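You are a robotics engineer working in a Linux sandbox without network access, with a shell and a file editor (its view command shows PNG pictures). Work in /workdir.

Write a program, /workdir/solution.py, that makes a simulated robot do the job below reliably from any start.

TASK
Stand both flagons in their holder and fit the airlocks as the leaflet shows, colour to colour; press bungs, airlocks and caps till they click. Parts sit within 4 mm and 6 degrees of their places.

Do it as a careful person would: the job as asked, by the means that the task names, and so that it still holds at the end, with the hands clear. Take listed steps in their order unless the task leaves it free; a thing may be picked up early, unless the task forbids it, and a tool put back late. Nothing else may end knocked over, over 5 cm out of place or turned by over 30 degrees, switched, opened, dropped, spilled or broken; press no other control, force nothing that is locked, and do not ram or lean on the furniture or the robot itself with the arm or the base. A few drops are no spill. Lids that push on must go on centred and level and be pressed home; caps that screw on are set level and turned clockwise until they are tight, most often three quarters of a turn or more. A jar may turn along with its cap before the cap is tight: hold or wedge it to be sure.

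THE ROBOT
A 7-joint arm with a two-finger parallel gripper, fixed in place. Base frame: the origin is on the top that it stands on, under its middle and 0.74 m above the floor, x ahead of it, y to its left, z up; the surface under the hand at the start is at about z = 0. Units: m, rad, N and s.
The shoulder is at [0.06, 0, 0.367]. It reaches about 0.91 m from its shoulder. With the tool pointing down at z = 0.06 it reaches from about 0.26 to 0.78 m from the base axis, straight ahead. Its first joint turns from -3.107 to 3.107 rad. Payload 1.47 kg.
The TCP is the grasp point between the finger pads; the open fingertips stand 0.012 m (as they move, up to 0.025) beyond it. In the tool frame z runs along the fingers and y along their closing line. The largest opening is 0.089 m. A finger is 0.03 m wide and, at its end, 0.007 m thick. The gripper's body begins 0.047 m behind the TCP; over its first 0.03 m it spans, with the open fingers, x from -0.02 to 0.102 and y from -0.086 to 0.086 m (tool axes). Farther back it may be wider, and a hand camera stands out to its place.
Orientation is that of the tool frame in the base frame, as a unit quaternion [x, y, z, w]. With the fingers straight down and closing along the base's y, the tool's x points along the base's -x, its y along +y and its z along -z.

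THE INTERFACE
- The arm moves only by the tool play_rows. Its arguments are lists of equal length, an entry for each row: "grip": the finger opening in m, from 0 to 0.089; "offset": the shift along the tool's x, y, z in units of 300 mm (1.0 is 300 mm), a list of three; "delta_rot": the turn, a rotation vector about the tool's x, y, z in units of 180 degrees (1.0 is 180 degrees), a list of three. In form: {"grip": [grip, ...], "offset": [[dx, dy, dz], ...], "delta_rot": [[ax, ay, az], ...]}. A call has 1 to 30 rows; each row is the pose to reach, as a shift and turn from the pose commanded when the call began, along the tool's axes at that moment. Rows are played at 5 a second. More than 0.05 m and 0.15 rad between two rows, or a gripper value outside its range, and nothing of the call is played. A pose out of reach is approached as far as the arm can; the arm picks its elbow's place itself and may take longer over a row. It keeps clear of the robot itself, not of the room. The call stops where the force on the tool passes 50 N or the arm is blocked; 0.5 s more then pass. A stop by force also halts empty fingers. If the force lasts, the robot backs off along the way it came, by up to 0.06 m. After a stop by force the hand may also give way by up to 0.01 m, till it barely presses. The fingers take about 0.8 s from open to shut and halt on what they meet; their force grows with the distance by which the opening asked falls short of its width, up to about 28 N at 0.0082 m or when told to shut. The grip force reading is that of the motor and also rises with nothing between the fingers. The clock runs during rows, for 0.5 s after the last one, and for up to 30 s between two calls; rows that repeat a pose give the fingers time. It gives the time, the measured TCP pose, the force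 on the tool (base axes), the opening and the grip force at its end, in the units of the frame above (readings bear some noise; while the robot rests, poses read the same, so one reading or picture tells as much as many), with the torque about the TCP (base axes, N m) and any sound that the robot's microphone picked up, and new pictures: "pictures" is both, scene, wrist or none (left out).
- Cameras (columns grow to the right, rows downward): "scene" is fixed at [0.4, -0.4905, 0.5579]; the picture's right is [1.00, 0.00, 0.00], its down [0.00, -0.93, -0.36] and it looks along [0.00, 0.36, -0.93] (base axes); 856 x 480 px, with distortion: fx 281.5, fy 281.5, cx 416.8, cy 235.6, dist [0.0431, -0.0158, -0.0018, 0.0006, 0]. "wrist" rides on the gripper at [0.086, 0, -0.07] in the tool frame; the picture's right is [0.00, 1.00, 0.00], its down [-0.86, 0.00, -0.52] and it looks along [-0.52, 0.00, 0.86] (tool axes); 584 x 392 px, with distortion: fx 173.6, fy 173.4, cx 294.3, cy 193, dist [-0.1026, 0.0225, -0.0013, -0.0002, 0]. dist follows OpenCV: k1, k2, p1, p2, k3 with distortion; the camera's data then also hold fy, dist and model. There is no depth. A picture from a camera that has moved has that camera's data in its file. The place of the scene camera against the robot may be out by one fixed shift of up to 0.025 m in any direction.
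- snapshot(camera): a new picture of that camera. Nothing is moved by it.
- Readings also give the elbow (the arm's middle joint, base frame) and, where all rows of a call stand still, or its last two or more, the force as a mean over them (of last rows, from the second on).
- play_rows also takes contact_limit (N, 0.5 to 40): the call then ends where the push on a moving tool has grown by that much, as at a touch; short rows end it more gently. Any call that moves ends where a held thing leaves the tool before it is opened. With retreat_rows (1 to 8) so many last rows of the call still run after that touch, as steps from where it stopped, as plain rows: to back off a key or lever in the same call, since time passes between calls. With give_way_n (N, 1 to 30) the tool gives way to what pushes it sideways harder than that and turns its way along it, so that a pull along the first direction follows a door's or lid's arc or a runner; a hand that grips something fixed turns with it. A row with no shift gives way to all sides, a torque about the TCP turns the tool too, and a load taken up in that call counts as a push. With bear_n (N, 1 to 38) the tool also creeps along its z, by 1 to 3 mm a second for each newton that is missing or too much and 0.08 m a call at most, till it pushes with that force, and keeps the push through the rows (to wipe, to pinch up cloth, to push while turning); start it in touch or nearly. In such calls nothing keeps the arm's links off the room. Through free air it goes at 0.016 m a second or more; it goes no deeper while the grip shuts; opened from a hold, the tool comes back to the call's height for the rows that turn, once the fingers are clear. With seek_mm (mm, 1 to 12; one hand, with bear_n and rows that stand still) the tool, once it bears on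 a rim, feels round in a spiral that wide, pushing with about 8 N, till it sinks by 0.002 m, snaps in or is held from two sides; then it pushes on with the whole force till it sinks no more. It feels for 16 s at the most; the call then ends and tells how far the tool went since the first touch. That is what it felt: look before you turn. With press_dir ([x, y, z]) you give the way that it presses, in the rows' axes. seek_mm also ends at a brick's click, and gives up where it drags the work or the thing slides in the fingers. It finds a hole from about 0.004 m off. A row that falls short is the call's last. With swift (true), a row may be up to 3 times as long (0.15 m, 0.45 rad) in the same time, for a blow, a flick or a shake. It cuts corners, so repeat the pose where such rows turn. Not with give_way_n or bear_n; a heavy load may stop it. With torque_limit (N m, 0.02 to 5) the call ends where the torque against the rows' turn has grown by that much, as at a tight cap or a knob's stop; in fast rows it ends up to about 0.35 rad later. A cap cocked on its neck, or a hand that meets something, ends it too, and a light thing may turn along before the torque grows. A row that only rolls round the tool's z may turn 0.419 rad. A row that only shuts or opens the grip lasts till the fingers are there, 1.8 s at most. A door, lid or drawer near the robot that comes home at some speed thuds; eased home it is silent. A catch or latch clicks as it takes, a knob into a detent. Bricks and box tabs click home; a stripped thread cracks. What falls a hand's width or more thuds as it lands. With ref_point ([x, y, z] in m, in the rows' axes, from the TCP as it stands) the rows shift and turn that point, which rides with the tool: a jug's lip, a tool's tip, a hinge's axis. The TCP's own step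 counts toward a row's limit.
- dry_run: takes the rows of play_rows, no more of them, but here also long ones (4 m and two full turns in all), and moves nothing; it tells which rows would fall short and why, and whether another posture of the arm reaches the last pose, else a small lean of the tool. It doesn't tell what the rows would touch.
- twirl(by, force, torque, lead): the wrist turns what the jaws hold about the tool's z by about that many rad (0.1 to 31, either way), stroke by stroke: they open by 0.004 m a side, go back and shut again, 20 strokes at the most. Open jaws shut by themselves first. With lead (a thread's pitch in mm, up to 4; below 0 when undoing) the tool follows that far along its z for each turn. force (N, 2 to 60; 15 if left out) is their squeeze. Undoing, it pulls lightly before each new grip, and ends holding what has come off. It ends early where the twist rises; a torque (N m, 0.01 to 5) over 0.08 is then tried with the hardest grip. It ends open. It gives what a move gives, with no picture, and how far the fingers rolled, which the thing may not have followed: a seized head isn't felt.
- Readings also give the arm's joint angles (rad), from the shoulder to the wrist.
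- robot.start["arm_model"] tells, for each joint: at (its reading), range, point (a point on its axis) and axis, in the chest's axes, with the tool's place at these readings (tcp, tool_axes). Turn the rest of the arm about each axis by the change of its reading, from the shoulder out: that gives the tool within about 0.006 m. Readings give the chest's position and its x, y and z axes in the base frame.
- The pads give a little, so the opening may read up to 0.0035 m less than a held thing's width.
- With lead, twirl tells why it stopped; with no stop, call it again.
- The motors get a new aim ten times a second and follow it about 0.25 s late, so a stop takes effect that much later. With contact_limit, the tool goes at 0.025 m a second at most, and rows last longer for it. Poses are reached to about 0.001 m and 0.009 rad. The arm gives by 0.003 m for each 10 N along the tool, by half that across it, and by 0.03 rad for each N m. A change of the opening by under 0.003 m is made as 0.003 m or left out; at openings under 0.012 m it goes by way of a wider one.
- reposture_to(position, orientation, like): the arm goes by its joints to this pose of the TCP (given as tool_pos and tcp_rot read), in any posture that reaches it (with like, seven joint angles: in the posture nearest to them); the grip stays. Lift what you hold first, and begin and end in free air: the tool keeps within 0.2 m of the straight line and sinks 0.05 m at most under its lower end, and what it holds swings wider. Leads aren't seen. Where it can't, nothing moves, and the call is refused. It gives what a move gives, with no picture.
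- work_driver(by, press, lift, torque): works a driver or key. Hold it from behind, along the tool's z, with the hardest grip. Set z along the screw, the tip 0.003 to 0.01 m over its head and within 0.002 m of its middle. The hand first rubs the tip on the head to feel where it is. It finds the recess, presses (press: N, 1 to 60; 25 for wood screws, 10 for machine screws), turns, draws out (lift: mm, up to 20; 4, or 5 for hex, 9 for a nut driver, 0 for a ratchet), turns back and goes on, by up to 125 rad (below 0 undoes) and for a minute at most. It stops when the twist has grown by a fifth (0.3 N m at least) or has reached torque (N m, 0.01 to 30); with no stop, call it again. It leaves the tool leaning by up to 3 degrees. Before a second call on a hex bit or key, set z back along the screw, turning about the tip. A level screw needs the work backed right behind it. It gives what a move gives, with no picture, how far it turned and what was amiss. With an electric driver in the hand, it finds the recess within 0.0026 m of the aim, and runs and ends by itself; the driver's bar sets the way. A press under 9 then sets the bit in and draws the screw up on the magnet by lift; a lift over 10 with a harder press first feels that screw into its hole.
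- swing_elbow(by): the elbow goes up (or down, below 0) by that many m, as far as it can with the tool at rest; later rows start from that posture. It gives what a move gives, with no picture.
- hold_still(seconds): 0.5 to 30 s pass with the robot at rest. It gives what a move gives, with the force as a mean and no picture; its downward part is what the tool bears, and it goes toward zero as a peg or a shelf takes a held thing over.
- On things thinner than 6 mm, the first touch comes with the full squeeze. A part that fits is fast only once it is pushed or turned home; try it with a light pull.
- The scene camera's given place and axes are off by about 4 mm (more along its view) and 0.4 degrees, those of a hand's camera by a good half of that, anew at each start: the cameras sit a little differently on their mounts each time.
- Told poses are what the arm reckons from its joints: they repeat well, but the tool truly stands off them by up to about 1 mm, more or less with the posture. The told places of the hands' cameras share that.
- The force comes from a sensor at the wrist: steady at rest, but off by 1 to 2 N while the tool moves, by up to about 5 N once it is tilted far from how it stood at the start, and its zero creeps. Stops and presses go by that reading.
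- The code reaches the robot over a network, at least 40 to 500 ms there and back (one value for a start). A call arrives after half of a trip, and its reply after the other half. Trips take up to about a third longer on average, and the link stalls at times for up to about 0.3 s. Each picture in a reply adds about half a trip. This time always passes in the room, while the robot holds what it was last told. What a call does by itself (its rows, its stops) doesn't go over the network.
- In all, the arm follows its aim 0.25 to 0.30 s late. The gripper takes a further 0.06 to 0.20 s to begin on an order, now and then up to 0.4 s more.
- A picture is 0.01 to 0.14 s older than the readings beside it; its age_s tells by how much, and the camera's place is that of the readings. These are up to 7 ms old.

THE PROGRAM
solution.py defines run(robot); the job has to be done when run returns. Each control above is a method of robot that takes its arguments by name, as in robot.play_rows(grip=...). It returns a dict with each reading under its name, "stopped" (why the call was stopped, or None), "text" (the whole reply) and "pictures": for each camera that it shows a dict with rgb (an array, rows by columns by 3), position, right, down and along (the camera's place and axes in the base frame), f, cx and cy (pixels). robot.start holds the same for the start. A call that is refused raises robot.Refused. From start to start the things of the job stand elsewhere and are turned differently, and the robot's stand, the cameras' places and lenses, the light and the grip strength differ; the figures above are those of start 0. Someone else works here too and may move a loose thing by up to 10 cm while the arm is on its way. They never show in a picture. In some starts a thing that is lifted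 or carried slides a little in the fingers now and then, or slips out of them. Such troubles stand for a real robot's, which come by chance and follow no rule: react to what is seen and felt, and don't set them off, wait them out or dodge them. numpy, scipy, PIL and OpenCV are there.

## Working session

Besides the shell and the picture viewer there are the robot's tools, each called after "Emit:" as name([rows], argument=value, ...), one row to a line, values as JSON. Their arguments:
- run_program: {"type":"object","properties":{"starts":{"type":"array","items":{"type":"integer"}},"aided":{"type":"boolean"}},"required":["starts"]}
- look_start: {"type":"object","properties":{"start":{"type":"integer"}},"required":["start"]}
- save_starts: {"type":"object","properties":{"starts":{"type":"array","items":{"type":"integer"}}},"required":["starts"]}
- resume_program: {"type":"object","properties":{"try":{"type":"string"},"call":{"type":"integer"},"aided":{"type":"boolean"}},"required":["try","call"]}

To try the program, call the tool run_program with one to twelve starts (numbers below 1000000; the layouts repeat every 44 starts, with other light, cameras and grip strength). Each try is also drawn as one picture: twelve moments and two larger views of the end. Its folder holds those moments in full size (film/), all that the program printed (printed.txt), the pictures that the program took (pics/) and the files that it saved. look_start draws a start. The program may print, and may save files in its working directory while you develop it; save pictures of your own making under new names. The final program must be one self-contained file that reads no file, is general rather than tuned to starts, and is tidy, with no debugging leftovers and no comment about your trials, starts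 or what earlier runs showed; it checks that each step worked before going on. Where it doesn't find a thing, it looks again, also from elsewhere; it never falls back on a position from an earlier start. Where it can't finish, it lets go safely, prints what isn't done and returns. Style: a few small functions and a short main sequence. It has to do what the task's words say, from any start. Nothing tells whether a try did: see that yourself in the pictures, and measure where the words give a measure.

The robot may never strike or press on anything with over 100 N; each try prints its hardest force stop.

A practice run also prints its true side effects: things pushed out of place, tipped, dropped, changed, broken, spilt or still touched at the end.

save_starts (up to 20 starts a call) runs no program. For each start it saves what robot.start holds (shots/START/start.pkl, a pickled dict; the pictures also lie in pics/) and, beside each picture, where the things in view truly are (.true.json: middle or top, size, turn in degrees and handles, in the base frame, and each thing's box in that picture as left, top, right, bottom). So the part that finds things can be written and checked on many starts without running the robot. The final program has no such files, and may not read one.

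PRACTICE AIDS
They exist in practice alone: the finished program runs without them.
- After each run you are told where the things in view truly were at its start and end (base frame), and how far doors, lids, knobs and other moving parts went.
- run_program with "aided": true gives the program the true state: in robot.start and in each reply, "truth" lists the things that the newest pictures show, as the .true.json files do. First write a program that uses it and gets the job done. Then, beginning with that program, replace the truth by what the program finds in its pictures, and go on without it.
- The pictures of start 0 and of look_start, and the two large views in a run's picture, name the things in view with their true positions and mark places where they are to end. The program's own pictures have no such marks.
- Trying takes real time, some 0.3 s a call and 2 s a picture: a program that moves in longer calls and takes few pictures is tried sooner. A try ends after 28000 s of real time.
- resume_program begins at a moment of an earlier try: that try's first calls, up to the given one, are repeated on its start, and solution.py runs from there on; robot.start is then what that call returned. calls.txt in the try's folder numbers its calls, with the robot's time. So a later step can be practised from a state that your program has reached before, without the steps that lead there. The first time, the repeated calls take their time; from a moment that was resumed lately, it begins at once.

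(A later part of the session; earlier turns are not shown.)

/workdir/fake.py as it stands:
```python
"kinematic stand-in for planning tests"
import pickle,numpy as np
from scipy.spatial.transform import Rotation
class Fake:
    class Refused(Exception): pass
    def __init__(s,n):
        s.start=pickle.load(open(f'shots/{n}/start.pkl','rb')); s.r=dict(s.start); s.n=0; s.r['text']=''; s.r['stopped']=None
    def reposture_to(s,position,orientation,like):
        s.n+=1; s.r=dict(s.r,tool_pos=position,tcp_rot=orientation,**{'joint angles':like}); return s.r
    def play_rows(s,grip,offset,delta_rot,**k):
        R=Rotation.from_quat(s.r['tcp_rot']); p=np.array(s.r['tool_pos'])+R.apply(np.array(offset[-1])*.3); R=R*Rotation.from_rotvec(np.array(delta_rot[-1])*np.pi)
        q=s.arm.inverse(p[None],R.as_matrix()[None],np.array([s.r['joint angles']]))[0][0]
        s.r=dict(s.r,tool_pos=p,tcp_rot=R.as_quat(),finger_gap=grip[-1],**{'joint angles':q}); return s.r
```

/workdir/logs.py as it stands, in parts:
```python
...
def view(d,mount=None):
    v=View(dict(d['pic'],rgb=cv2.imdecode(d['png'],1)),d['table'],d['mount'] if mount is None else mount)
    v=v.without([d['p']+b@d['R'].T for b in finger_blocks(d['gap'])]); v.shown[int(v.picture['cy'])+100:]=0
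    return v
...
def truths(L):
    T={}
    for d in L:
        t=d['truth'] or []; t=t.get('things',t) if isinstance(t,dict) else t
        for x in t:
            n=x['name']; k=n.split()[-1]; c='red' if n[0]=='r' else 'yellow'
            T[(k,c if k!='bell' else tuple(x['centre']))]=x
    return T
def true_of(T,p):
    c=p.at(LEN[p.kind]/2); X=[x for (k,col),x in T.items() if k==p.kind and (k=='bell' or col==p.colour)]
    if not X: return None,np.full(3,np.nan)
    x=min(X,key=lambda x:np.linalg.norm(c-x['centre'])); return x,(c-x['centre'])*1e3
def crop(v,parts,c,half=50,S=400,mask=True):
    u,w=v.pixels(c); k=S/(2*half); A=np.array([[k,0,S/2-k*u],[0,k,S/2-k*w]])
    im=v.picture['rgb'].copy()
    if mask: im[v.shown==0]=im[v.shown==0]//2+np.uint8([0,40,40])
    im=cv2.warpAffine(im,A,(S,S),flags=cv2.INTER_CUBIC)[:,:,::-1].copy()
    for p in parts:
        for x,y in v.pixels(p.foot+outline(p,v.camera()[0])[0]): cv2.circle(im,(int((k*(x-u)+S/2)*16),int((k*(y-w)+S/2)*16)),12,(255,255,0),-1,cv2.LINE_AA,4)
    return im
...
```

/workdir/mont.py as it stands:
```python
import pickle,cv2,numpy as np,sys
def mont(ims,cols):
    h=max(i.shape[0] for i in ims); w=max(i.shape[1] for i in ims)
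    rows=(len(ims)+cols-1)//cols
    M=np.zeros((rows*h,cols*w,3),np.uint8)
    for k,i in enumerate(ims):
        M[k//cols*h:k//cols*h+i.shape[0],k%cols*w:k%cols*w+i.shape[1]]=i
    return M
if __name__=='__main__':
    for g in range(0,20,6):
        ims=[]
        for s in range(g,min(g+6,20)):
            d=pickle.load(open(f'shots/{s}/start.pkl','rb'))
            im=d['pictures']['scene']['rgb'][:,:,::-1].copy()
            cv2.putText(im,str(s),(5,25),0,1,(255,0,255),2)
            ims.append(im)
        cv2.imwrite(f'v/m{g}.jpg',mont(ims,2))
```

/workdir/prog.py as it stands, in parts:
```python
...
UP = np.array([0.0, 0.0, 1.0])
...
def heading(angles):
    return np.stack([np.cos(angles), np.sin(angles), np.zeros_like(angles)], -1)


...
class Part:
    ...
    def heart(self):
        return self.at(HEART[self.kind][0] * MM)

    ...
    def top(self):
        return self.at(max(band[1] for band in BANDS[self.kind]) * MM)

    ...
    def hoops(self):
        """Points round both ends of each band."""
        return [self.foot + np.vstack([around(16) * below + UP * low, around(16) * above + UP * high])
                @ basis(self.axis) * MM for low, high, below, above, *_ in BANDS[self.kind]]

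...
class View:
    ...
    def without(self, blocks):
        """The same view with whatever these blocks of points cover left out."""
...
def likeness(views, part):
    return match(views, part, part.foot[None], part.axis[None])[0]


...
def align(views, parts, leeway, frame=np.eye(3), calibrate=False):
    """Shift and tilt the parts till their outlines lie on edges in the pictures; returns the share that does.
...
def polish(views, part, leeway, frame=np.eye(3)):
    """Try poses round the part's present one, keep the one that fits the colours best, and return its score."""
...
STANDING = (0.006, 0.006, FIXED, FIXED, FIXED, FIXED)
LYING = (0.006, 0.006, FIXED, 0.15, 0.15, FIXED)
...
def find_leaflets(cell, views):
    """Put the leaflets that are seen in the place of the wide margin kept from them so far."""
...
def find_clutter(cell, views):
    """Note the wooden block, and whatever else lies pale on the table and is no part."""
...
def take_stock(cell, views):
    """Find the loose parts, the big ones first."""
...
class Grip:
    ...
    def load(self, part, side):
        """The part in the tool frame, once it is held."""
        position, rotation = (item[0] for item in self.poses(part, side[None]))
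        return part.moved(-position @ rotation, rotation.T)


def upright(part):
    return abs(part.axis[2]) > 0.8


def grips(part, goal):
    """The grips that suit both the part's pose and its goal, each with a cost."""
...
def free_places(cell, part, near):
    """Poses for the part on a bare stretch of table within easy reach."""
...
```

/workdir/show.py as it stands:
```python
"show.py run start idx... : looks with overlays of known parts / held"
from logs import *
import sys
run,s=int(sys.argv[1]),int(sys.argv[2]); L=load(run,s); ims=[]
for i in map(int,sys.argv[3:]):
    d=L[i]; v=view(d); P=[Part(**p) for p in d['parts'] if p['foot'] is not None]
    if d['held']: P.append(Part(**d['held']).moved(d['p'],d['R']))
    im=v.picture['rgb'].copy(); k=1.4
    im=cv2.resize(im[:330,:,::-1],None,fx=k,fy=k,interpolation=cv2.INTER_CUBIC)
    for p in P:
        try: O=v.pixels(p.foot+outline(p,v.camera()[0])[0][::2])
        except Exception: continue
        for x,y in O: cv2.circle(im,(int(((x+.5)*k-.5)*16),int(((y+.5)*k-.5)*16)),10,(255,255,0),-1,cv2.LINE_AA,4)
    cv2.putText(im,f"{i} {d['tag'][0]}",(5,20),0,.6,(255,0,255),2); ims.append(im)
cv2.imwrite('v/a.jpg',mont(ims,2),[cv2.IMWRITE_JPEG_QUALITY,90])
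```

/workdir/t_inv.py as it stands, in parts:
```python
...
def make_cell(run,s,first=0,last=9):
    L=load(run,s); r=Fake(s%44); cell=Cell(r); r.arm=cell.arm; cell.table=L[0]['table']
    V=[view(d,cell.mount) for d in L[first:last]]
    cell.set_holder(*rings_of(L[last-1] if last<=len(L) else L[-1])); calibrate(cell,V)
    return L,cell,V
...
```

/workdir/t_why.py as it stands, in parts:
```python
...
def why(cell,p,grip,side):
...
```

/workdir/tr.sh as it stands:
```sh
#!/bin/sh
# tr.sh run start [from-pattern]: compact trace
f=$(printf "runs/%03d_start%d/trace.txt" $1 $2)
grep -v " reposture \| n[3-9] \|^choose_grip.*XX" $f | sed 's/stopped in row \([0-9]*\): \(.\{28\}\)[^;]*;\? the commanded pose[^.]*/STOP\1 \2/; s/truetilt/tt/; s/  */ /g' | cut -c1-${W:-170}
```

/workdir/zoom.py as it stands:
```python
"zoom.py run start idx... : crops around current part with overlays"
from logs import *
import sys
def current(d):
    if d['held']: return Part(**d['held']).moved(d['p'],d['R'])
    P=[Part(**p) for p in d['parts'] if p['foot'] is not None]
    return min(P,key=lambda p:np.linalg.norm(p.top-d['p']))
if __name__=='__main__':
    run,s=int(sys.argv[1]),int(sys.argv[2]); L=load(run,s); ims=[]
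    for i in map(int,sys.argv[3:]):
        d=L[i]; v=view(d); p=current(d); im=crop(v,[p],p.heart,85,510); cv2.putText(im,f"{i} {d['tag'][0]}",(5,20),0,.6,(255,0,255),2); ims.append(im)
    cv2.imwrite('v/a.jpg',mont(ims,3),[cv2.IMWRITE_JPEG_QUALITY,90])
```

```bash
cd /workdir && ./tr.sh 23 3 | cut -c1-150 | head -70; cat > t3.py <<'E'
from t_inv import *
from t_why import why
L,cell,V=make_cell(23,3); find_leaflets(cell,V); take_stock(cell,V); find_clutter(cell,V)
arm=cell.arm; cell.arm=None; pickle.dump(cell,open('v/cell3.pkl','wb')); cell.arm=arm
for p in cell.parts: print(p,p.foot,p.axis)
p=cell.parts[4]
for b,g in grips(p,free_places(cell,p,p.heart)[0]):
    if g.play<.016: print('%.0f'%np.degrees(g.lean),g.low,g.flip,g.endways,why(cell,p,g,UP))
E
timeout 300 python3 t3.py
```

```text
 1 shift find_holder p [458.9 58.6 380.3] F [0.8 0. 0. ] gap 88.7 
LOOK 0 find_holder survey
LOOK 1 look_at look_round
LOOK 2 look_at look_round
LOOK 3 look_at look_round
LOOK 4 look_at look_round
LOOK 5 look_at look_round
LOOK 6 look_at look_round
LOOK 7 look_at look_round
LOOK 8 look_at look_round
choose_grip yellow bung lean 0 flip 1 low 0.016 play 0.022 cost 0.2
choose_grip red bung lean 30 flip -1 low 0.016 play 0.022 cost 0.7
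choose_grip yellow airlock none
choose_grip yellow airlock none
choose_grip red bell lean 30 flip -1 low 0.02 play 0.022 cost 1.7
 33 stay grip p [ 315.9 -136.7 265.3] F [ 0.1 -0.7 0.1] gap 43.5 
LOOK 9 close_in pick
refine red bell n1 2.7 foot [220.9 -37.1 0. ] tilt 0.0 err [ 0.9 -1.1 0. ] tt 0
 37 shift close_in p [225.4 -36.5 84.4] F [ 3. -0.8 -1.3] gap 43.5 
LOOK 10 close_in pick
refine red bell n1 2.5 foot [221.1 -36.8 0. ] tilt 0.0 err [ 1.1 -0.8 0. ] tt 0
 39 shift close_in p [225.7 -36.7 48.2] F [ 2.8 -0.6 -1.4] gap 43.5 
LOOK 11 close_in pick
refine red bell n1 1.1 foot [219. -37. 0.] tilt 0.0 err [-1. -1. 0.] tt 0
 41 shift close_in p [223.1 -37. 49.2] F [ 2.7 -0.9 -1.5] gap 43.5 
 42 stay grip p [223.2 -37.1 49.2] F [ 2.8 -0.9 -1.3] gap 21.3 
 43 shift pick p [223. -37.1 99.8] F [ 2.7 -0.7 -1.1] gap 21.3 
pick red bell ok
 45 shift put_down p [376.6 59.5 49.2] F [ 2.9 -1.2 -1.2] gap 21.3 STOP18 the force on the tool change
 46 stay grip p [376.5 59.5 49.1] F [ 2.9 -1.2 -1.5] gap 35.2 
 47 shift release p [376.8 59.1 98.7] F [ 3.1 -1. -1.5] gap 35.2 
put_down ok
LOOK 12 look_at look_round
LOOK 13 look_at look_round
LOOK 14 look_at look_round
search red bell ok [374. 61.6 -0. ] [-0. 0. 1.] err [ 0. -0.4 -0. ] tt 0
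choose_grip yellow airlock none
choose_grip yellow airlock none
choose_grip red airlock lean 90 flip 1 low -0.004 play 0.01 cost 3.3
 59 stay grip p [383.9 89.8 209. ] F [0.7 0.1 0.4] gap 24.5 
LOOK 15 close_in pick
refine red airlock n1 4.5 foot [ 139.6 -222.8 16.8] tilt 89.3 err [-0.4 0.6 0.3] tt 90
 64 shift close_in p [ 136.9 -234.5 72.6] F [-0.6 -0.6 0.6] gap 24.5 
LOOK 16 close_in pick
refine red airlock n1 4.1 foot [ 139.1 -222.6 16.7] tilt 89.2 err [-1. 0.8 0.2] tt 90
 66 shift close_in p [ 136.4 -233.9 36.8] F [-0.8 0. 0.4] gap 24.5 
LOOK 17 close_in pick
refine red airlock n1 3.4 foot [ 139. -222.5 16.6] tilt 89.1 err [-1.1 0.8 0.2] tt 90
 68 shift close_in p [ 136.1 -233.3 38.2] F [-0.6 -0.3 0.6] gap 24.5 
 69 stay grip p [ 136.2 -233.3 38.2] F [-0.6 -0.3 0.6] gap 14.0 
 70 shift pick p [ 136.2 -233.9 88.4] F [-0.5 -0.2 0.5] gap 14.0 
pick red airlock ok
 75 shift put_down p [ 542.2 -176. 37.9] F [ 0.1 -0.3 0.6] gap 14.0 STOP19 the force on the tool change
 76 stay grip p [ 542.2 -176. 37.9] F [ 0.3 -0.6 0.3] gap 28.0 
 77 shift release p [ 542.4 -176. 88.5] F [ 0.6 -0.4 0.3] gap 28.0 
put_down ok
LOOK 18 look_at look_round
LOOK 19 look_at look_round
LOOK 20 look_at look_round
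search red airlock ok [ 534.3 -183.6 16.9] [0.5 0.9 0. ] err [-0.5 -1.5 1. ] tt 90
choose_grip yellow airlock none
choose_grip yellow airlock none
choose_grip red bung lean 15 flip -1 low 0.016 play 0.022 cost 1.3
 88 stay grip p [ 555.4 -157.9 209.9] F [ 0.4 -0.3 0.4] gap 58.7 
LOOK 21 close_in pick
refine red bung n1 3.1 foot [331.5 -60. -0. ] tilt 0.0 err [-0.5 -1. -0.5] tt 0
 92 shift close_in p [332.6 -58.6 78.2] F [ 0.9 -0.1 0.3] gap 58.7 
LOOK 22 close_in pick
refine red bung n1 2.4 foot [331. -60.1 -0. ] tilt 0.0 err [-1. -1.1 -0.5] tt 0
 94 shift close_in p [332.6 -58.9 43.1] F [ 0.9 -0.1 0.1] gap 58.7 
yellow flagon [0.281 0.181 0.   ] [-0.  0.  1.]
red flagon [ 0.452 -0.325  0.   ] [0. 0. 1.]
yellow bung [ 0.458 -0.066 -0.   ] [-0. -0.  1.]
red bung [ 0.332 -0.06  -0.   ] [-0. -0.  1.]
yellow airlock [ 0.159 -0.044  0.017] [ 0.324 -0.946  0.01 ]
red airlock [ 0.139 -0.224  0.017] [ 0.139 -0.99   0.018]
yellow bell [ 0.558 -0.329  0.   ] [-0.  0.  1.]
red bell [ 0.22  -0.037  0.   ] [ 0. -0.  1.]
yellow cap [ 0.408 -0.507 -0.   ] [-0.  0.  1.]
red cap [ 0.334 -0.444 -0.   ] [-0. -0.  1.]
0 -0.012 1 True IK h0 miss 0.049 j4
0 -0.012 -1 True IK h0 miss 0.049 j4
90 0.04 1 False IK h0 miss 0.039 j4
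90 0.04 -1 False IK h0 miss 0.039 j4
75 0.04 1 False IK h0.09 miss 0.000 j4
75 0.04 -1 False IK h0.09 miss 0.000 j4
105 0.04 1 False IK h0.09 miss 0.157 j2
105 0.04 -1 False IK h0.09 miss 0.157 j2
60 0.04 1 False stand0 -8, block -4, stand0 4
60 0.04 -1 False IK h0 miss 0.000 j7
120 0.04 1 False IK h0 miss 0.000 j4
120 0.04 -1 False IK h0 miss 0.000 j4
45 0.04 1 False table/col -1, block -22
45 0.04 -1 False IK h0 miss 0.000 j7
135 0.04 1 False IK h0.09 miss 0.179 j2
135 0.04 -1 False IK h0.09 miss 0.179 j2
90 0.054 1 False IK h0 miss 0.020 j4
90 0.054 -1 False IK h0 miss 0.020 j4
75 0.054 1 False IK h0.09 miss 0.000 j4
75 0.054 -1 False IK h0.09 miss 0.000 j4
105 0.054 1 False IK h0 miss 0.000 j7
105 0.054 -1 False IK h0.09 miss 0.159 j2
60 0.054 1 False stand0 2, block -4
60 0.054 -1 False IK h0 miss 0.000 j7
120 0.054 1 False IK h0 miss 0.000 j4
120 0.054 -1 False IK h0 miss 0.000 j4
45 0.054 1 False table/col -1, block -32
45 0.054 -1 False IK h0 miss 0.000 j7
135 0.054 1 False IK h0.09 miss 0.195 j2
135 0.054 -1 False IK h0.09 miss 0.195 j2
90 -0.004 1 False IK h0 miss 0.223 j2
90 -0.004 -1 False IK h0 miss 0.223 j2
90 0.025 1 False IK h0 miss 0.057 j4
90 0.025 -1 False IK h0 miss 0.057 j4
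75 0.025 1 False IK h0.09 miss 0.023 j4
75 0.025 -1 False IK h0.09 miss 0.023 j4
105 0.025 1 False IK h0.09 miss 0.157 j2
105 0.025 -1 False IK h0.09 miss 0.157 j2
60 0.025 1 False stand0 -22, stand1 -1, block -2, stand0 2
60 0.025 -1 False IK h0 miss 0.000 j7
120 0.025 1 False IK h0 miss 0.000 j4
120 0.025 -1 False IK h0 miss 0.000 j4
45 0.025 1 False table/col -1, stand0 -6, block -19, stand0 1
45 0.025 -1 False IK h0 miss 0.000 j7
135 0.025 1 False IK h0.09 miss 0.168 j2
135 0.025 -1 False IK h0.09 miss 0.168 j2
```

```bash
cd /workdir && python3 show.py 23 3 1 2 3 4 && ls runs/023_start3 runs/023_start3/film | head -30
```

```text
runs/023_start3:
calls.txt
film
film.png
log.pkl
pics
printed.txt
solution.py
trace.txt

runs/023_start3/film:
00_0s.png
01_33s.png
02_97s.png
03_158s.png
04_224s.png
05_316s.png
06_436s.png
07_599s.png
08_783s.png
09_968s.png
10_1131s.png
11_1275s.png
```

View /workdir/v/a.jpg

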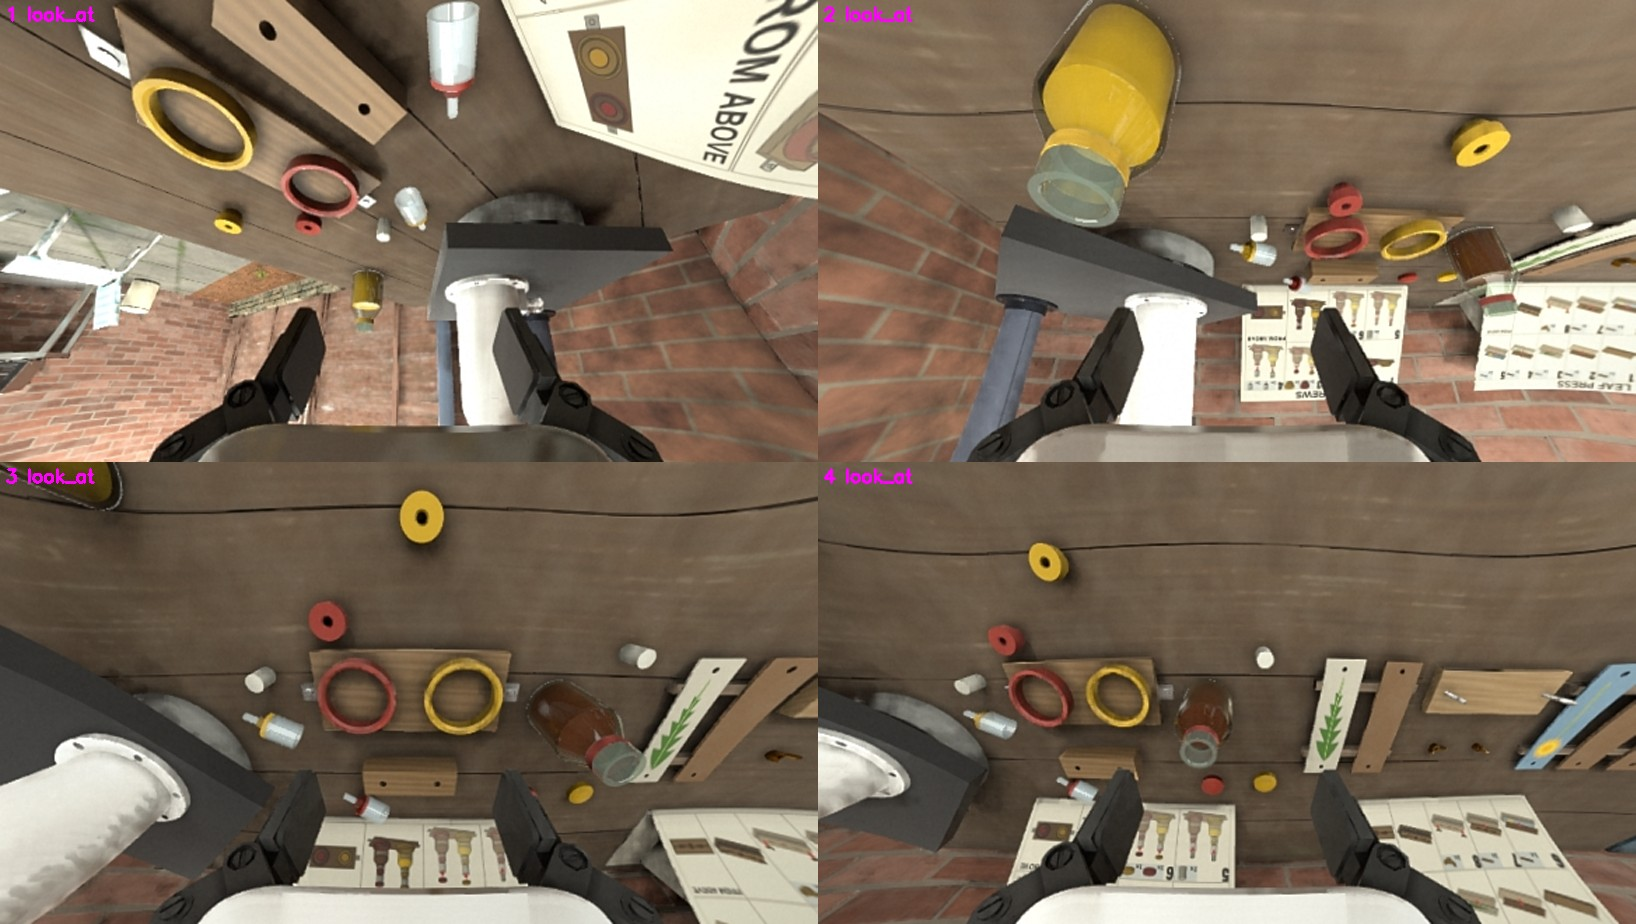

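View /workdir/runs/023_start3/film/00_0s.png

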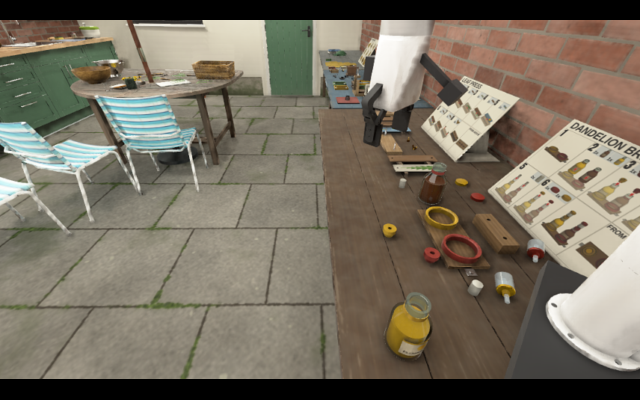

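```bash
cd /workdir && grep -n "left the tool\|!!" runs/023_start3/trace.txt | cut -c1-200 | head -30; grep -n -B8 -A12 "left the tool" runs/023_start3/trace.txt | grep -v reposture | cut -c1-220 | head -50; python3 - <<'E'
import pickle,numpy as np
np.set_printoptions(precision=3,suppress=True)
s=pickle.load(open('shots/3/start.pkl','rb'))
for k,v in s['arm_model'].items(): print(k,np.array(v))
E
```

```text
208:!! pick the red flagon is not where it was
209:!! fit the red flagon is not where it was
413:!! pick the red bell is not where it was
414:!! fit the red bell is not where it was
444:!! pick the red bell is not where it was
445:!! fit the red bell is not where it was
515:!! pick the red bell is not where it was
516:!! fit the red bell is not where it was
617:!! pick the red bell is not where it was
618:!! fit the red bell is not where it was
747:!! pick there is no room to take the yellow airlock
748:!! fit there is no room to take the yellow airlock
885:!! pick there is no room to take the yellow airlock
886:!! fit there is no room to take the yellow airlock
920:  612 shift pick p [416.1  19.4  95.7] F [0.7 0.2 0.4] gap 0.0 stopped in row 5: the held thing left the tool; the commanded pose is now the measured one
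921:!! pick the red bell did not come up (stopped in row 5: the held thing left the tool; the commanded pose is now the measured one)
922:!! fit the red bell did not come up (stopped in row 5: the held thing left the tool; the commanded pose is now the measured one)
949:!! pick the red bell is not where it was
950:!! fit the red bell is not where it was
912-  606 shift close_in p [415.4  19.3  80.2] F [0.3 0.3 0.5] gap 44.0 
913-LOOK 142 close_in pick
914-refine red bell n1 2.7 foot [415.4  19.4   0.1] tilt 0.0 err [-0.6 -0.6  0.1] truetilt 0
915-  608 shift close_in p [415.   19.2  44. ] F [0.6 0.  0.3] gap 44.0 
916-LOOK 143 close_in pick
917-refine red bell n1 2.4 foot [415.6  19.3   0. ] tilt 0.0 err [-0.4 -0.7  0. ] truetilt 0
918-  610 shift close_in p [416.6  19.2  45.3] F [0.6 0.2 0.5] gap 44.0 
919-  611 stay grip p [416.4  19.1  45.2] F [ 0.4 -0.1  0.7] gap 20.8 
920:  612 shift pick p [416.1  19.4  95.7] F [0.7 0.2 0.4] gap 0.0 stopped in row 5: the held thing left the tool; the commanded pose is now the measured one
921:!! pick the red bell did not come up (stopped in row 5: the held thing left the tool; the commanded pose is now the measured one)
922:!! fit the red bell did not come up (stopped in row 5: the held thing left the tool; the commanded pose is now the measured one)
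923-  613 stay grip p [416.1  19.4  95.5] F [0.8 0.3 0.4] gap 14.0 
924-  614 shift release p [415.4  19.1 145.6] F [0.5 0.2 0.3] gap 14.0 
925-  615 stay grip p [415.4  19.1 145.5] F [0.5 0.1 0.1] gap 88.7 
928-LOOK 144 look_at look_round
931-LOOK 145 look_at look_round
at [ 1.584 -0.764 -1.124  2.164 -0.685  1.416 -2.411]
range [[-3.054  3.054]
 [-2.025  2.059]
 [-3.054  3.054]
 [-0.052  3.159]
 [-3.054  3.054]
 [-1.658  3.107]
 [-3.054  3.054]]
point [[ 0.06   0.     0.   ]
 [ 0.06   0.     0.   ]
 [ 0.063 -0.203  0.211]
 [ 0.11  -0.186  0.227]
 [ 0.402  0.008  0.233]
 [ 0.402  0.008  0.233]
 [ 0.459  0.059  0.136]]
axis [[ 0.     0.     1.   ]
 [-1.    -0.013  0.   ]
 [ 0.009 -0.692  0.722]
 [-0.441  0.645  0.624]
 [ 0.739  0.656 -0.156]
 [-0.664  0.748 -0.001]
 [-0.    -0.002 -1.   ]]
slides [False False False False False False False]
tcp [ 0.459  0.059 -0.014]
tool_axes [[-1.     0.004  0.   ]
 [ 0.004  1.    -0.002]
 [-0.    -0.002 -1.   ]]
```

```bash
cd /workdir && sed -n '925,1100p' runs/023_start3/trace.txt | grep -v "reposture\|choose" | cut -c1-150 | head -40; python3 zoom.py 23 3 147 148 149 150 151 152; python3 - <<'E'
from logs import *
L=load(23,1); last=None
for i,d in enumerate(L[:30]):
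    t=d['truth'] or []; t=t.get('things',t) if isinstance(t,dict) else t
    for x in t:
        if x['name']=='yellow bung' and x['centre']!=last: last=x['centre']; print(i,d['t'],d['tag'],d['p'],last)
E
```

```text
  615 stay grip p [415.4  19.1 145.5] F [0.5 0.1 0.1] gap 88.7 
LOOK 144 look_at look_round
LOOK 145 look_at look_round
LOOK 146 look_at look_round
refine red bell n3 1.2 foot [444.7  29.8  -0. ] tilt 0.0 err [4.7 0.8 5. ] truetilt 90
refine red bell n3 0.3 foot [481.8 172.1  -0. ] tilt 0.0 err [ 41.8 143.1   5. ] truetilt 90
refine red bell n3 0.2 foot [496.2 156.8  -0. ] tilt 0.0 err [ 56.2 127.8   5. ] truetilt 90
search red bell ok [444.7  29.8  -0. ] [-0. -0.  1.] err [4.7 0.8 5. ] truetilt 90
  627 stay grip p [437.2  41.3 208.3] F [1.  0.6 0.3] gap 44.5 
LOOK 147 close_in pick
refine red bell n1 1.0 foot [444.6  29.2  -0. ] tilt 0.0 err [4.6 0.2 5. ] truetilt 90
!! pick the red bell is not where it was
!! fit the red bell is not where it was
  631 shift run p [444.4  29.6 185.1] F [ 0.4 -0.1  0.3] gap 44.5 
real 1240 cpu 139
0 1.6 ['find_holder', 'survey', 'run'] [0.433 0.101 0.38 ] [0.62, -0.165, 0.014]
20 161.1 ['close_in', 'pick', 'fetch'] [ 0.621 -0.164  0.075] [0.648, -0.099, 0.014]
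27 199.3 ['sight_load', 'insert', 'fit'] [ 0.481 -0.257  0.222] [0.48, -0.259, 0.195]
28 213.5 ['inspect', 'press', 'fit'] [ 0.481 -0.255  0.225] [0.48, -0.257, 0.148]
29 232.9 ['inspect', 'fit', 'persist'] [ 0.481 -0.255  0.233] [0.481, -0.257, 0.147]Traceback (most recent call last):
  File "/workdir/zoom.py", line 11, in <module>
    d=L[i]; v=view(d); p=current(d); im=crop(v,[p],p.heart,85,510); cv2.putText(im,f"{i} {d['tag'][0]}",(5,20),0,.6,(255,0,255),2); ims.append(im)
      ~^^^
IndexError: list index out of range
```

View /workdir/v/a.jpg

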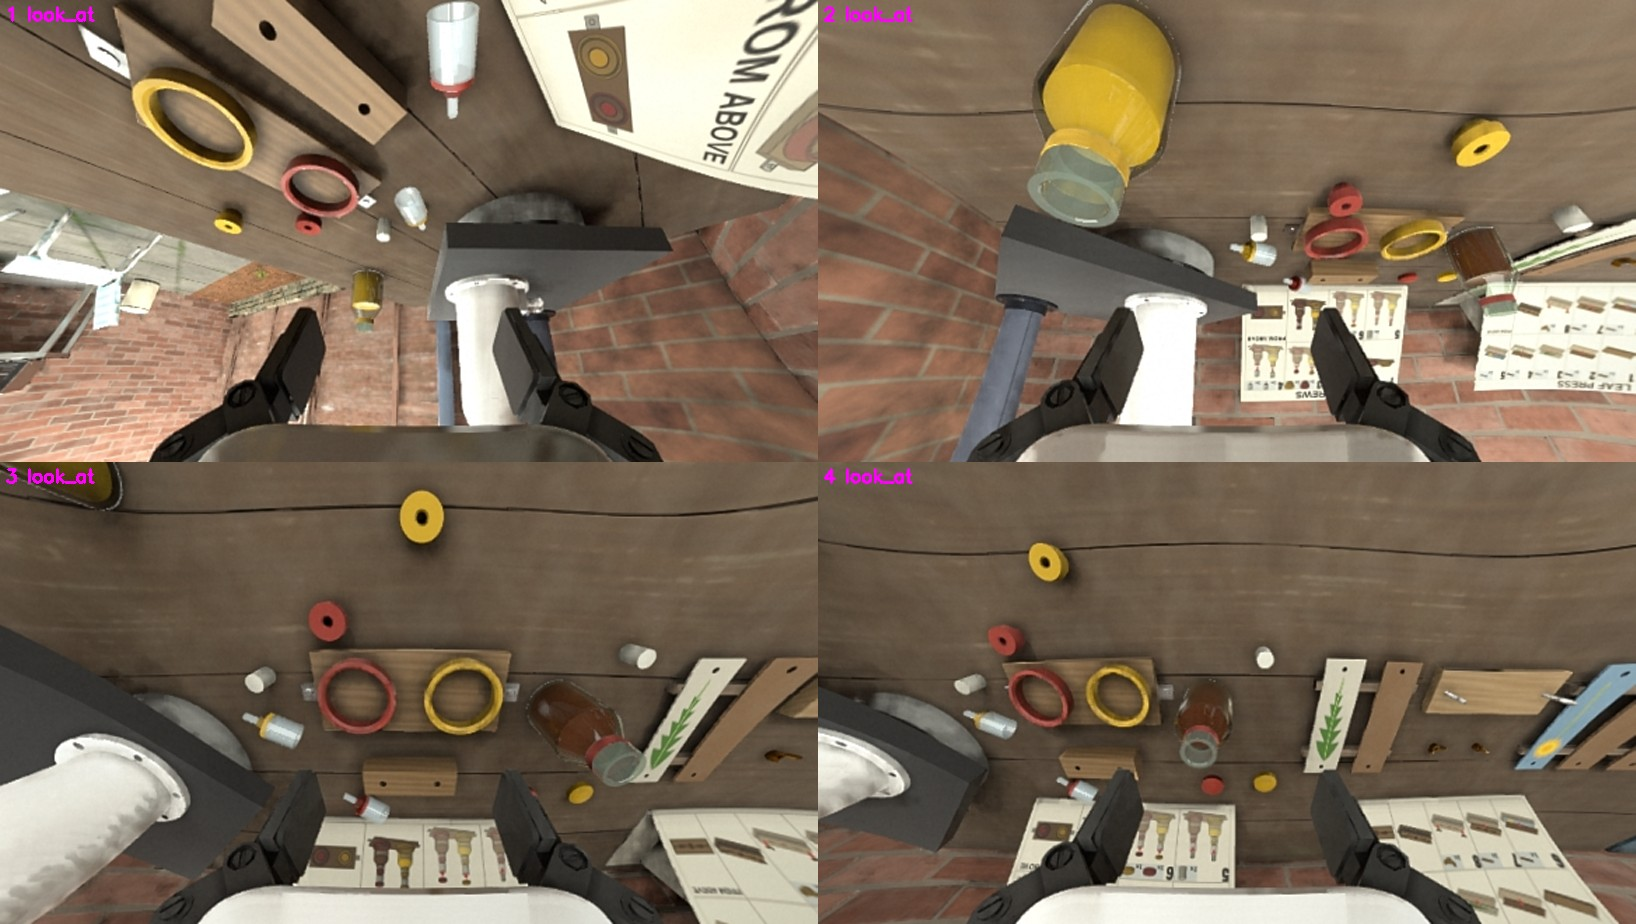

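```bash
cd /workdir && python3 - <<'E'
from logs import *
L=load(23,3); ims=[]
for i in (143,144,145,146,147):
    d=L[i]; v=view(d); ims.append(crop(v,[],np.array([.44,.029,.011]) if i>143 else np.array([.416,.019,.016]),30 if i>143 else 50,400))
cv2.imwrite('v/a.jpg',mont(ims,3),[cv2.IMWRITE_JPEG_QUALITY,90])
t=L[147]['truth']; t=t.get('things',t) if isinstance(t,dict) else t
print([x for x in t if 'bell' in x['name']])
E
```

```text
[{'name': 'airlock bell', 'centre': [0.559, -0.329, 0.016], 'size': [0.022, 0.022, 0.032], 'yaw': -53.0, 'tilt': 0, 'foot_top_z': [0.0, 0.032]}, {'name': 'airlock bell', 'centre': [0.44, 0.029, 0.011], 'size': [0.022, 0.022, 0.032], 'yaw': -69.0, 'tilt': 90, 'foot_top_z': [-0.004, 0.026]}]
```

View /workdir/v/a.jpg

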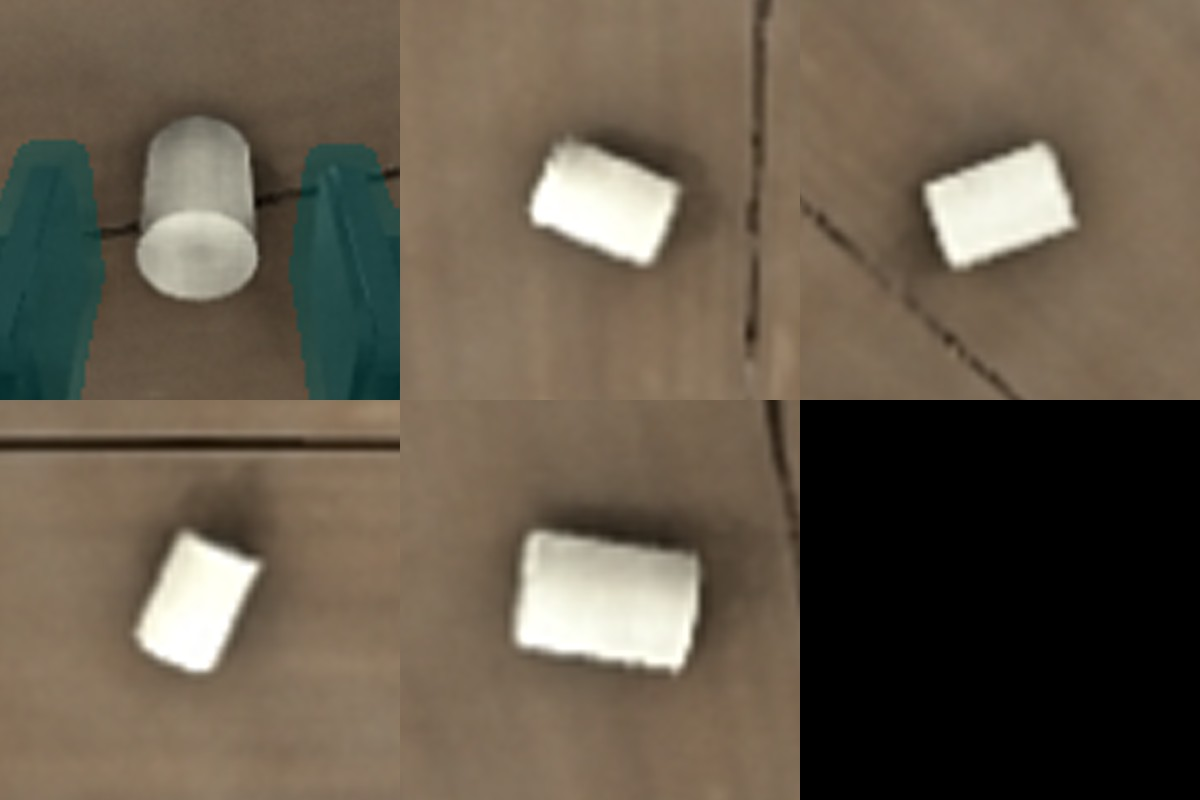

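```bash
cd /workdir && cat > t_close.py <<'E'
from logs import *
import sys,collections
from zoom import current
rng=np.random.default_rng(1); S=collections.defaultdict(list)
for run,s in ((22,1),(23,1),(23,3)):
    L=load(run,s); k=0
    for i,d in enumerate(L):
        k=k+1 if d['tag'][0]=='close_in' else 0
        if not k or k>2: continue
        P=[Part(**p) for p in d['parts'] if p['foot'] is not None]
        p=min(P,key=lambda p:np.linalg.norm((p.heart-d['p'])[:2])+.2*abs(p.heart[2]-d['p'][2]))
        T=truths([d]); x,e=true_of(T,p)
        if x is None or np.linalg.norm(e)>6: continue
        v=view(d).without([np.vstack(o.hoops()) for o in P if o is not p and o.top[2]>p.heart[2]+.04])
        lee=STANDING if upright(p) else LYING
        row=[]
        for off in (0,.015,.025,.05):
            q=replace(p,foot=p.foot+off*heading(rng.random()*7)); q0=replace(q); polish([v],q,lee); a=align([v],[q],lee); l=likeness([v],q)
            row+=[a,l,np.linalg.norm(true_of(T,q)[1])]
        S[p.kind,k].append(row)
for k in sorted(S):
    A=np.array(S[k]); good=np.vstack([A[:,3*j:3*j+3] for j in range(4)]); bad=good[good[:,2]>4]
    print(k,len(A),'true: align min/med %.2f %.2f like %.2f %.2f err max %.1f'%(A[:,0].min(),np.median(A[:,0]),A[:,1].min(),np.median(A[:,1]),A[:,2].max()),'| false n%d align max %.2f like max %.2f prod max %.2f'%(len(bad),*bad[:,:2].max(0,initial=0),(bad[:,0]*bad[:,1]).max(initial=0)),'true prod min %.2f'%(A[:,0]*A[:,1]).min())
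E
timeout 550 python3 t_close.py
```

```text
('airlock', 1) 6 true: align min/med 0.63 0.77 like 0.83 0.89 err max 1.8 | false n6 align max 0.27 like max 0.42 prod max 0.07 true prod min 0.52
('airlock', 2) 6 true: align min/med 0.64 0.73 like 0.74 0.84 err max 1.8 | false n6 align max 0.14 like max 0.61 prod max 0.04 true prod min 0.50
('bell', 1) 18 true: align min/med 0.29 1.00 like 0.76 0.91 err max 11.8 | false n21 align max 0.34 like max 0.77 prod max 0.25 true prod min 0.23
('bell', 2) 17 true: align min/med 0.59 0.92 like 0.76 0.89 err max 2.7 | false n15 align max 0.26 like max 0.68 prod max 0.18 true prod min 0.45
('bung', 1) 8 true: align min/med 0.75 0.95 like 0.89 0.93 err max 1.8 | false n17 align max 0.14 like max 0.57 prod max 0.06 true prod min 0.70
('bung', 2) 7 true: align min/med 0.63 0.69 like 0.93 0.95 err max 2.0 | false n11 align max 0.12 like max 0.55 prod max 0.06 true prod min 0.59
('cap', 1) 2 true: align min/med 0.80 0.87 like 0.93 0.93 err max 0.8 | false n1 align max 0.02 like max 0.52 prod max 0.01 true prod min 0.74
('cap', 2) 2 true: align min/med 0.81 0.82 like 0.93 0.93 err max 0.7 | false n2 align max 0.12 like max 0.63 prod max 0.08 true prod min 0.75
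('flagon', 1) 7 true: align min/med 0.26 0.41 like 0.24 0.48 err max 1.6 | false n10 align max 0.08 like max 0.56 prod max 0.03 true prod min 0.06
('flagon', 2) 6 true: align min/med 0.33 0.48 like 0.50 0.55 err max 1.7 | false n8 align max 0.14 like max 0.51 prod max 0.06 true prod min 0.18
```

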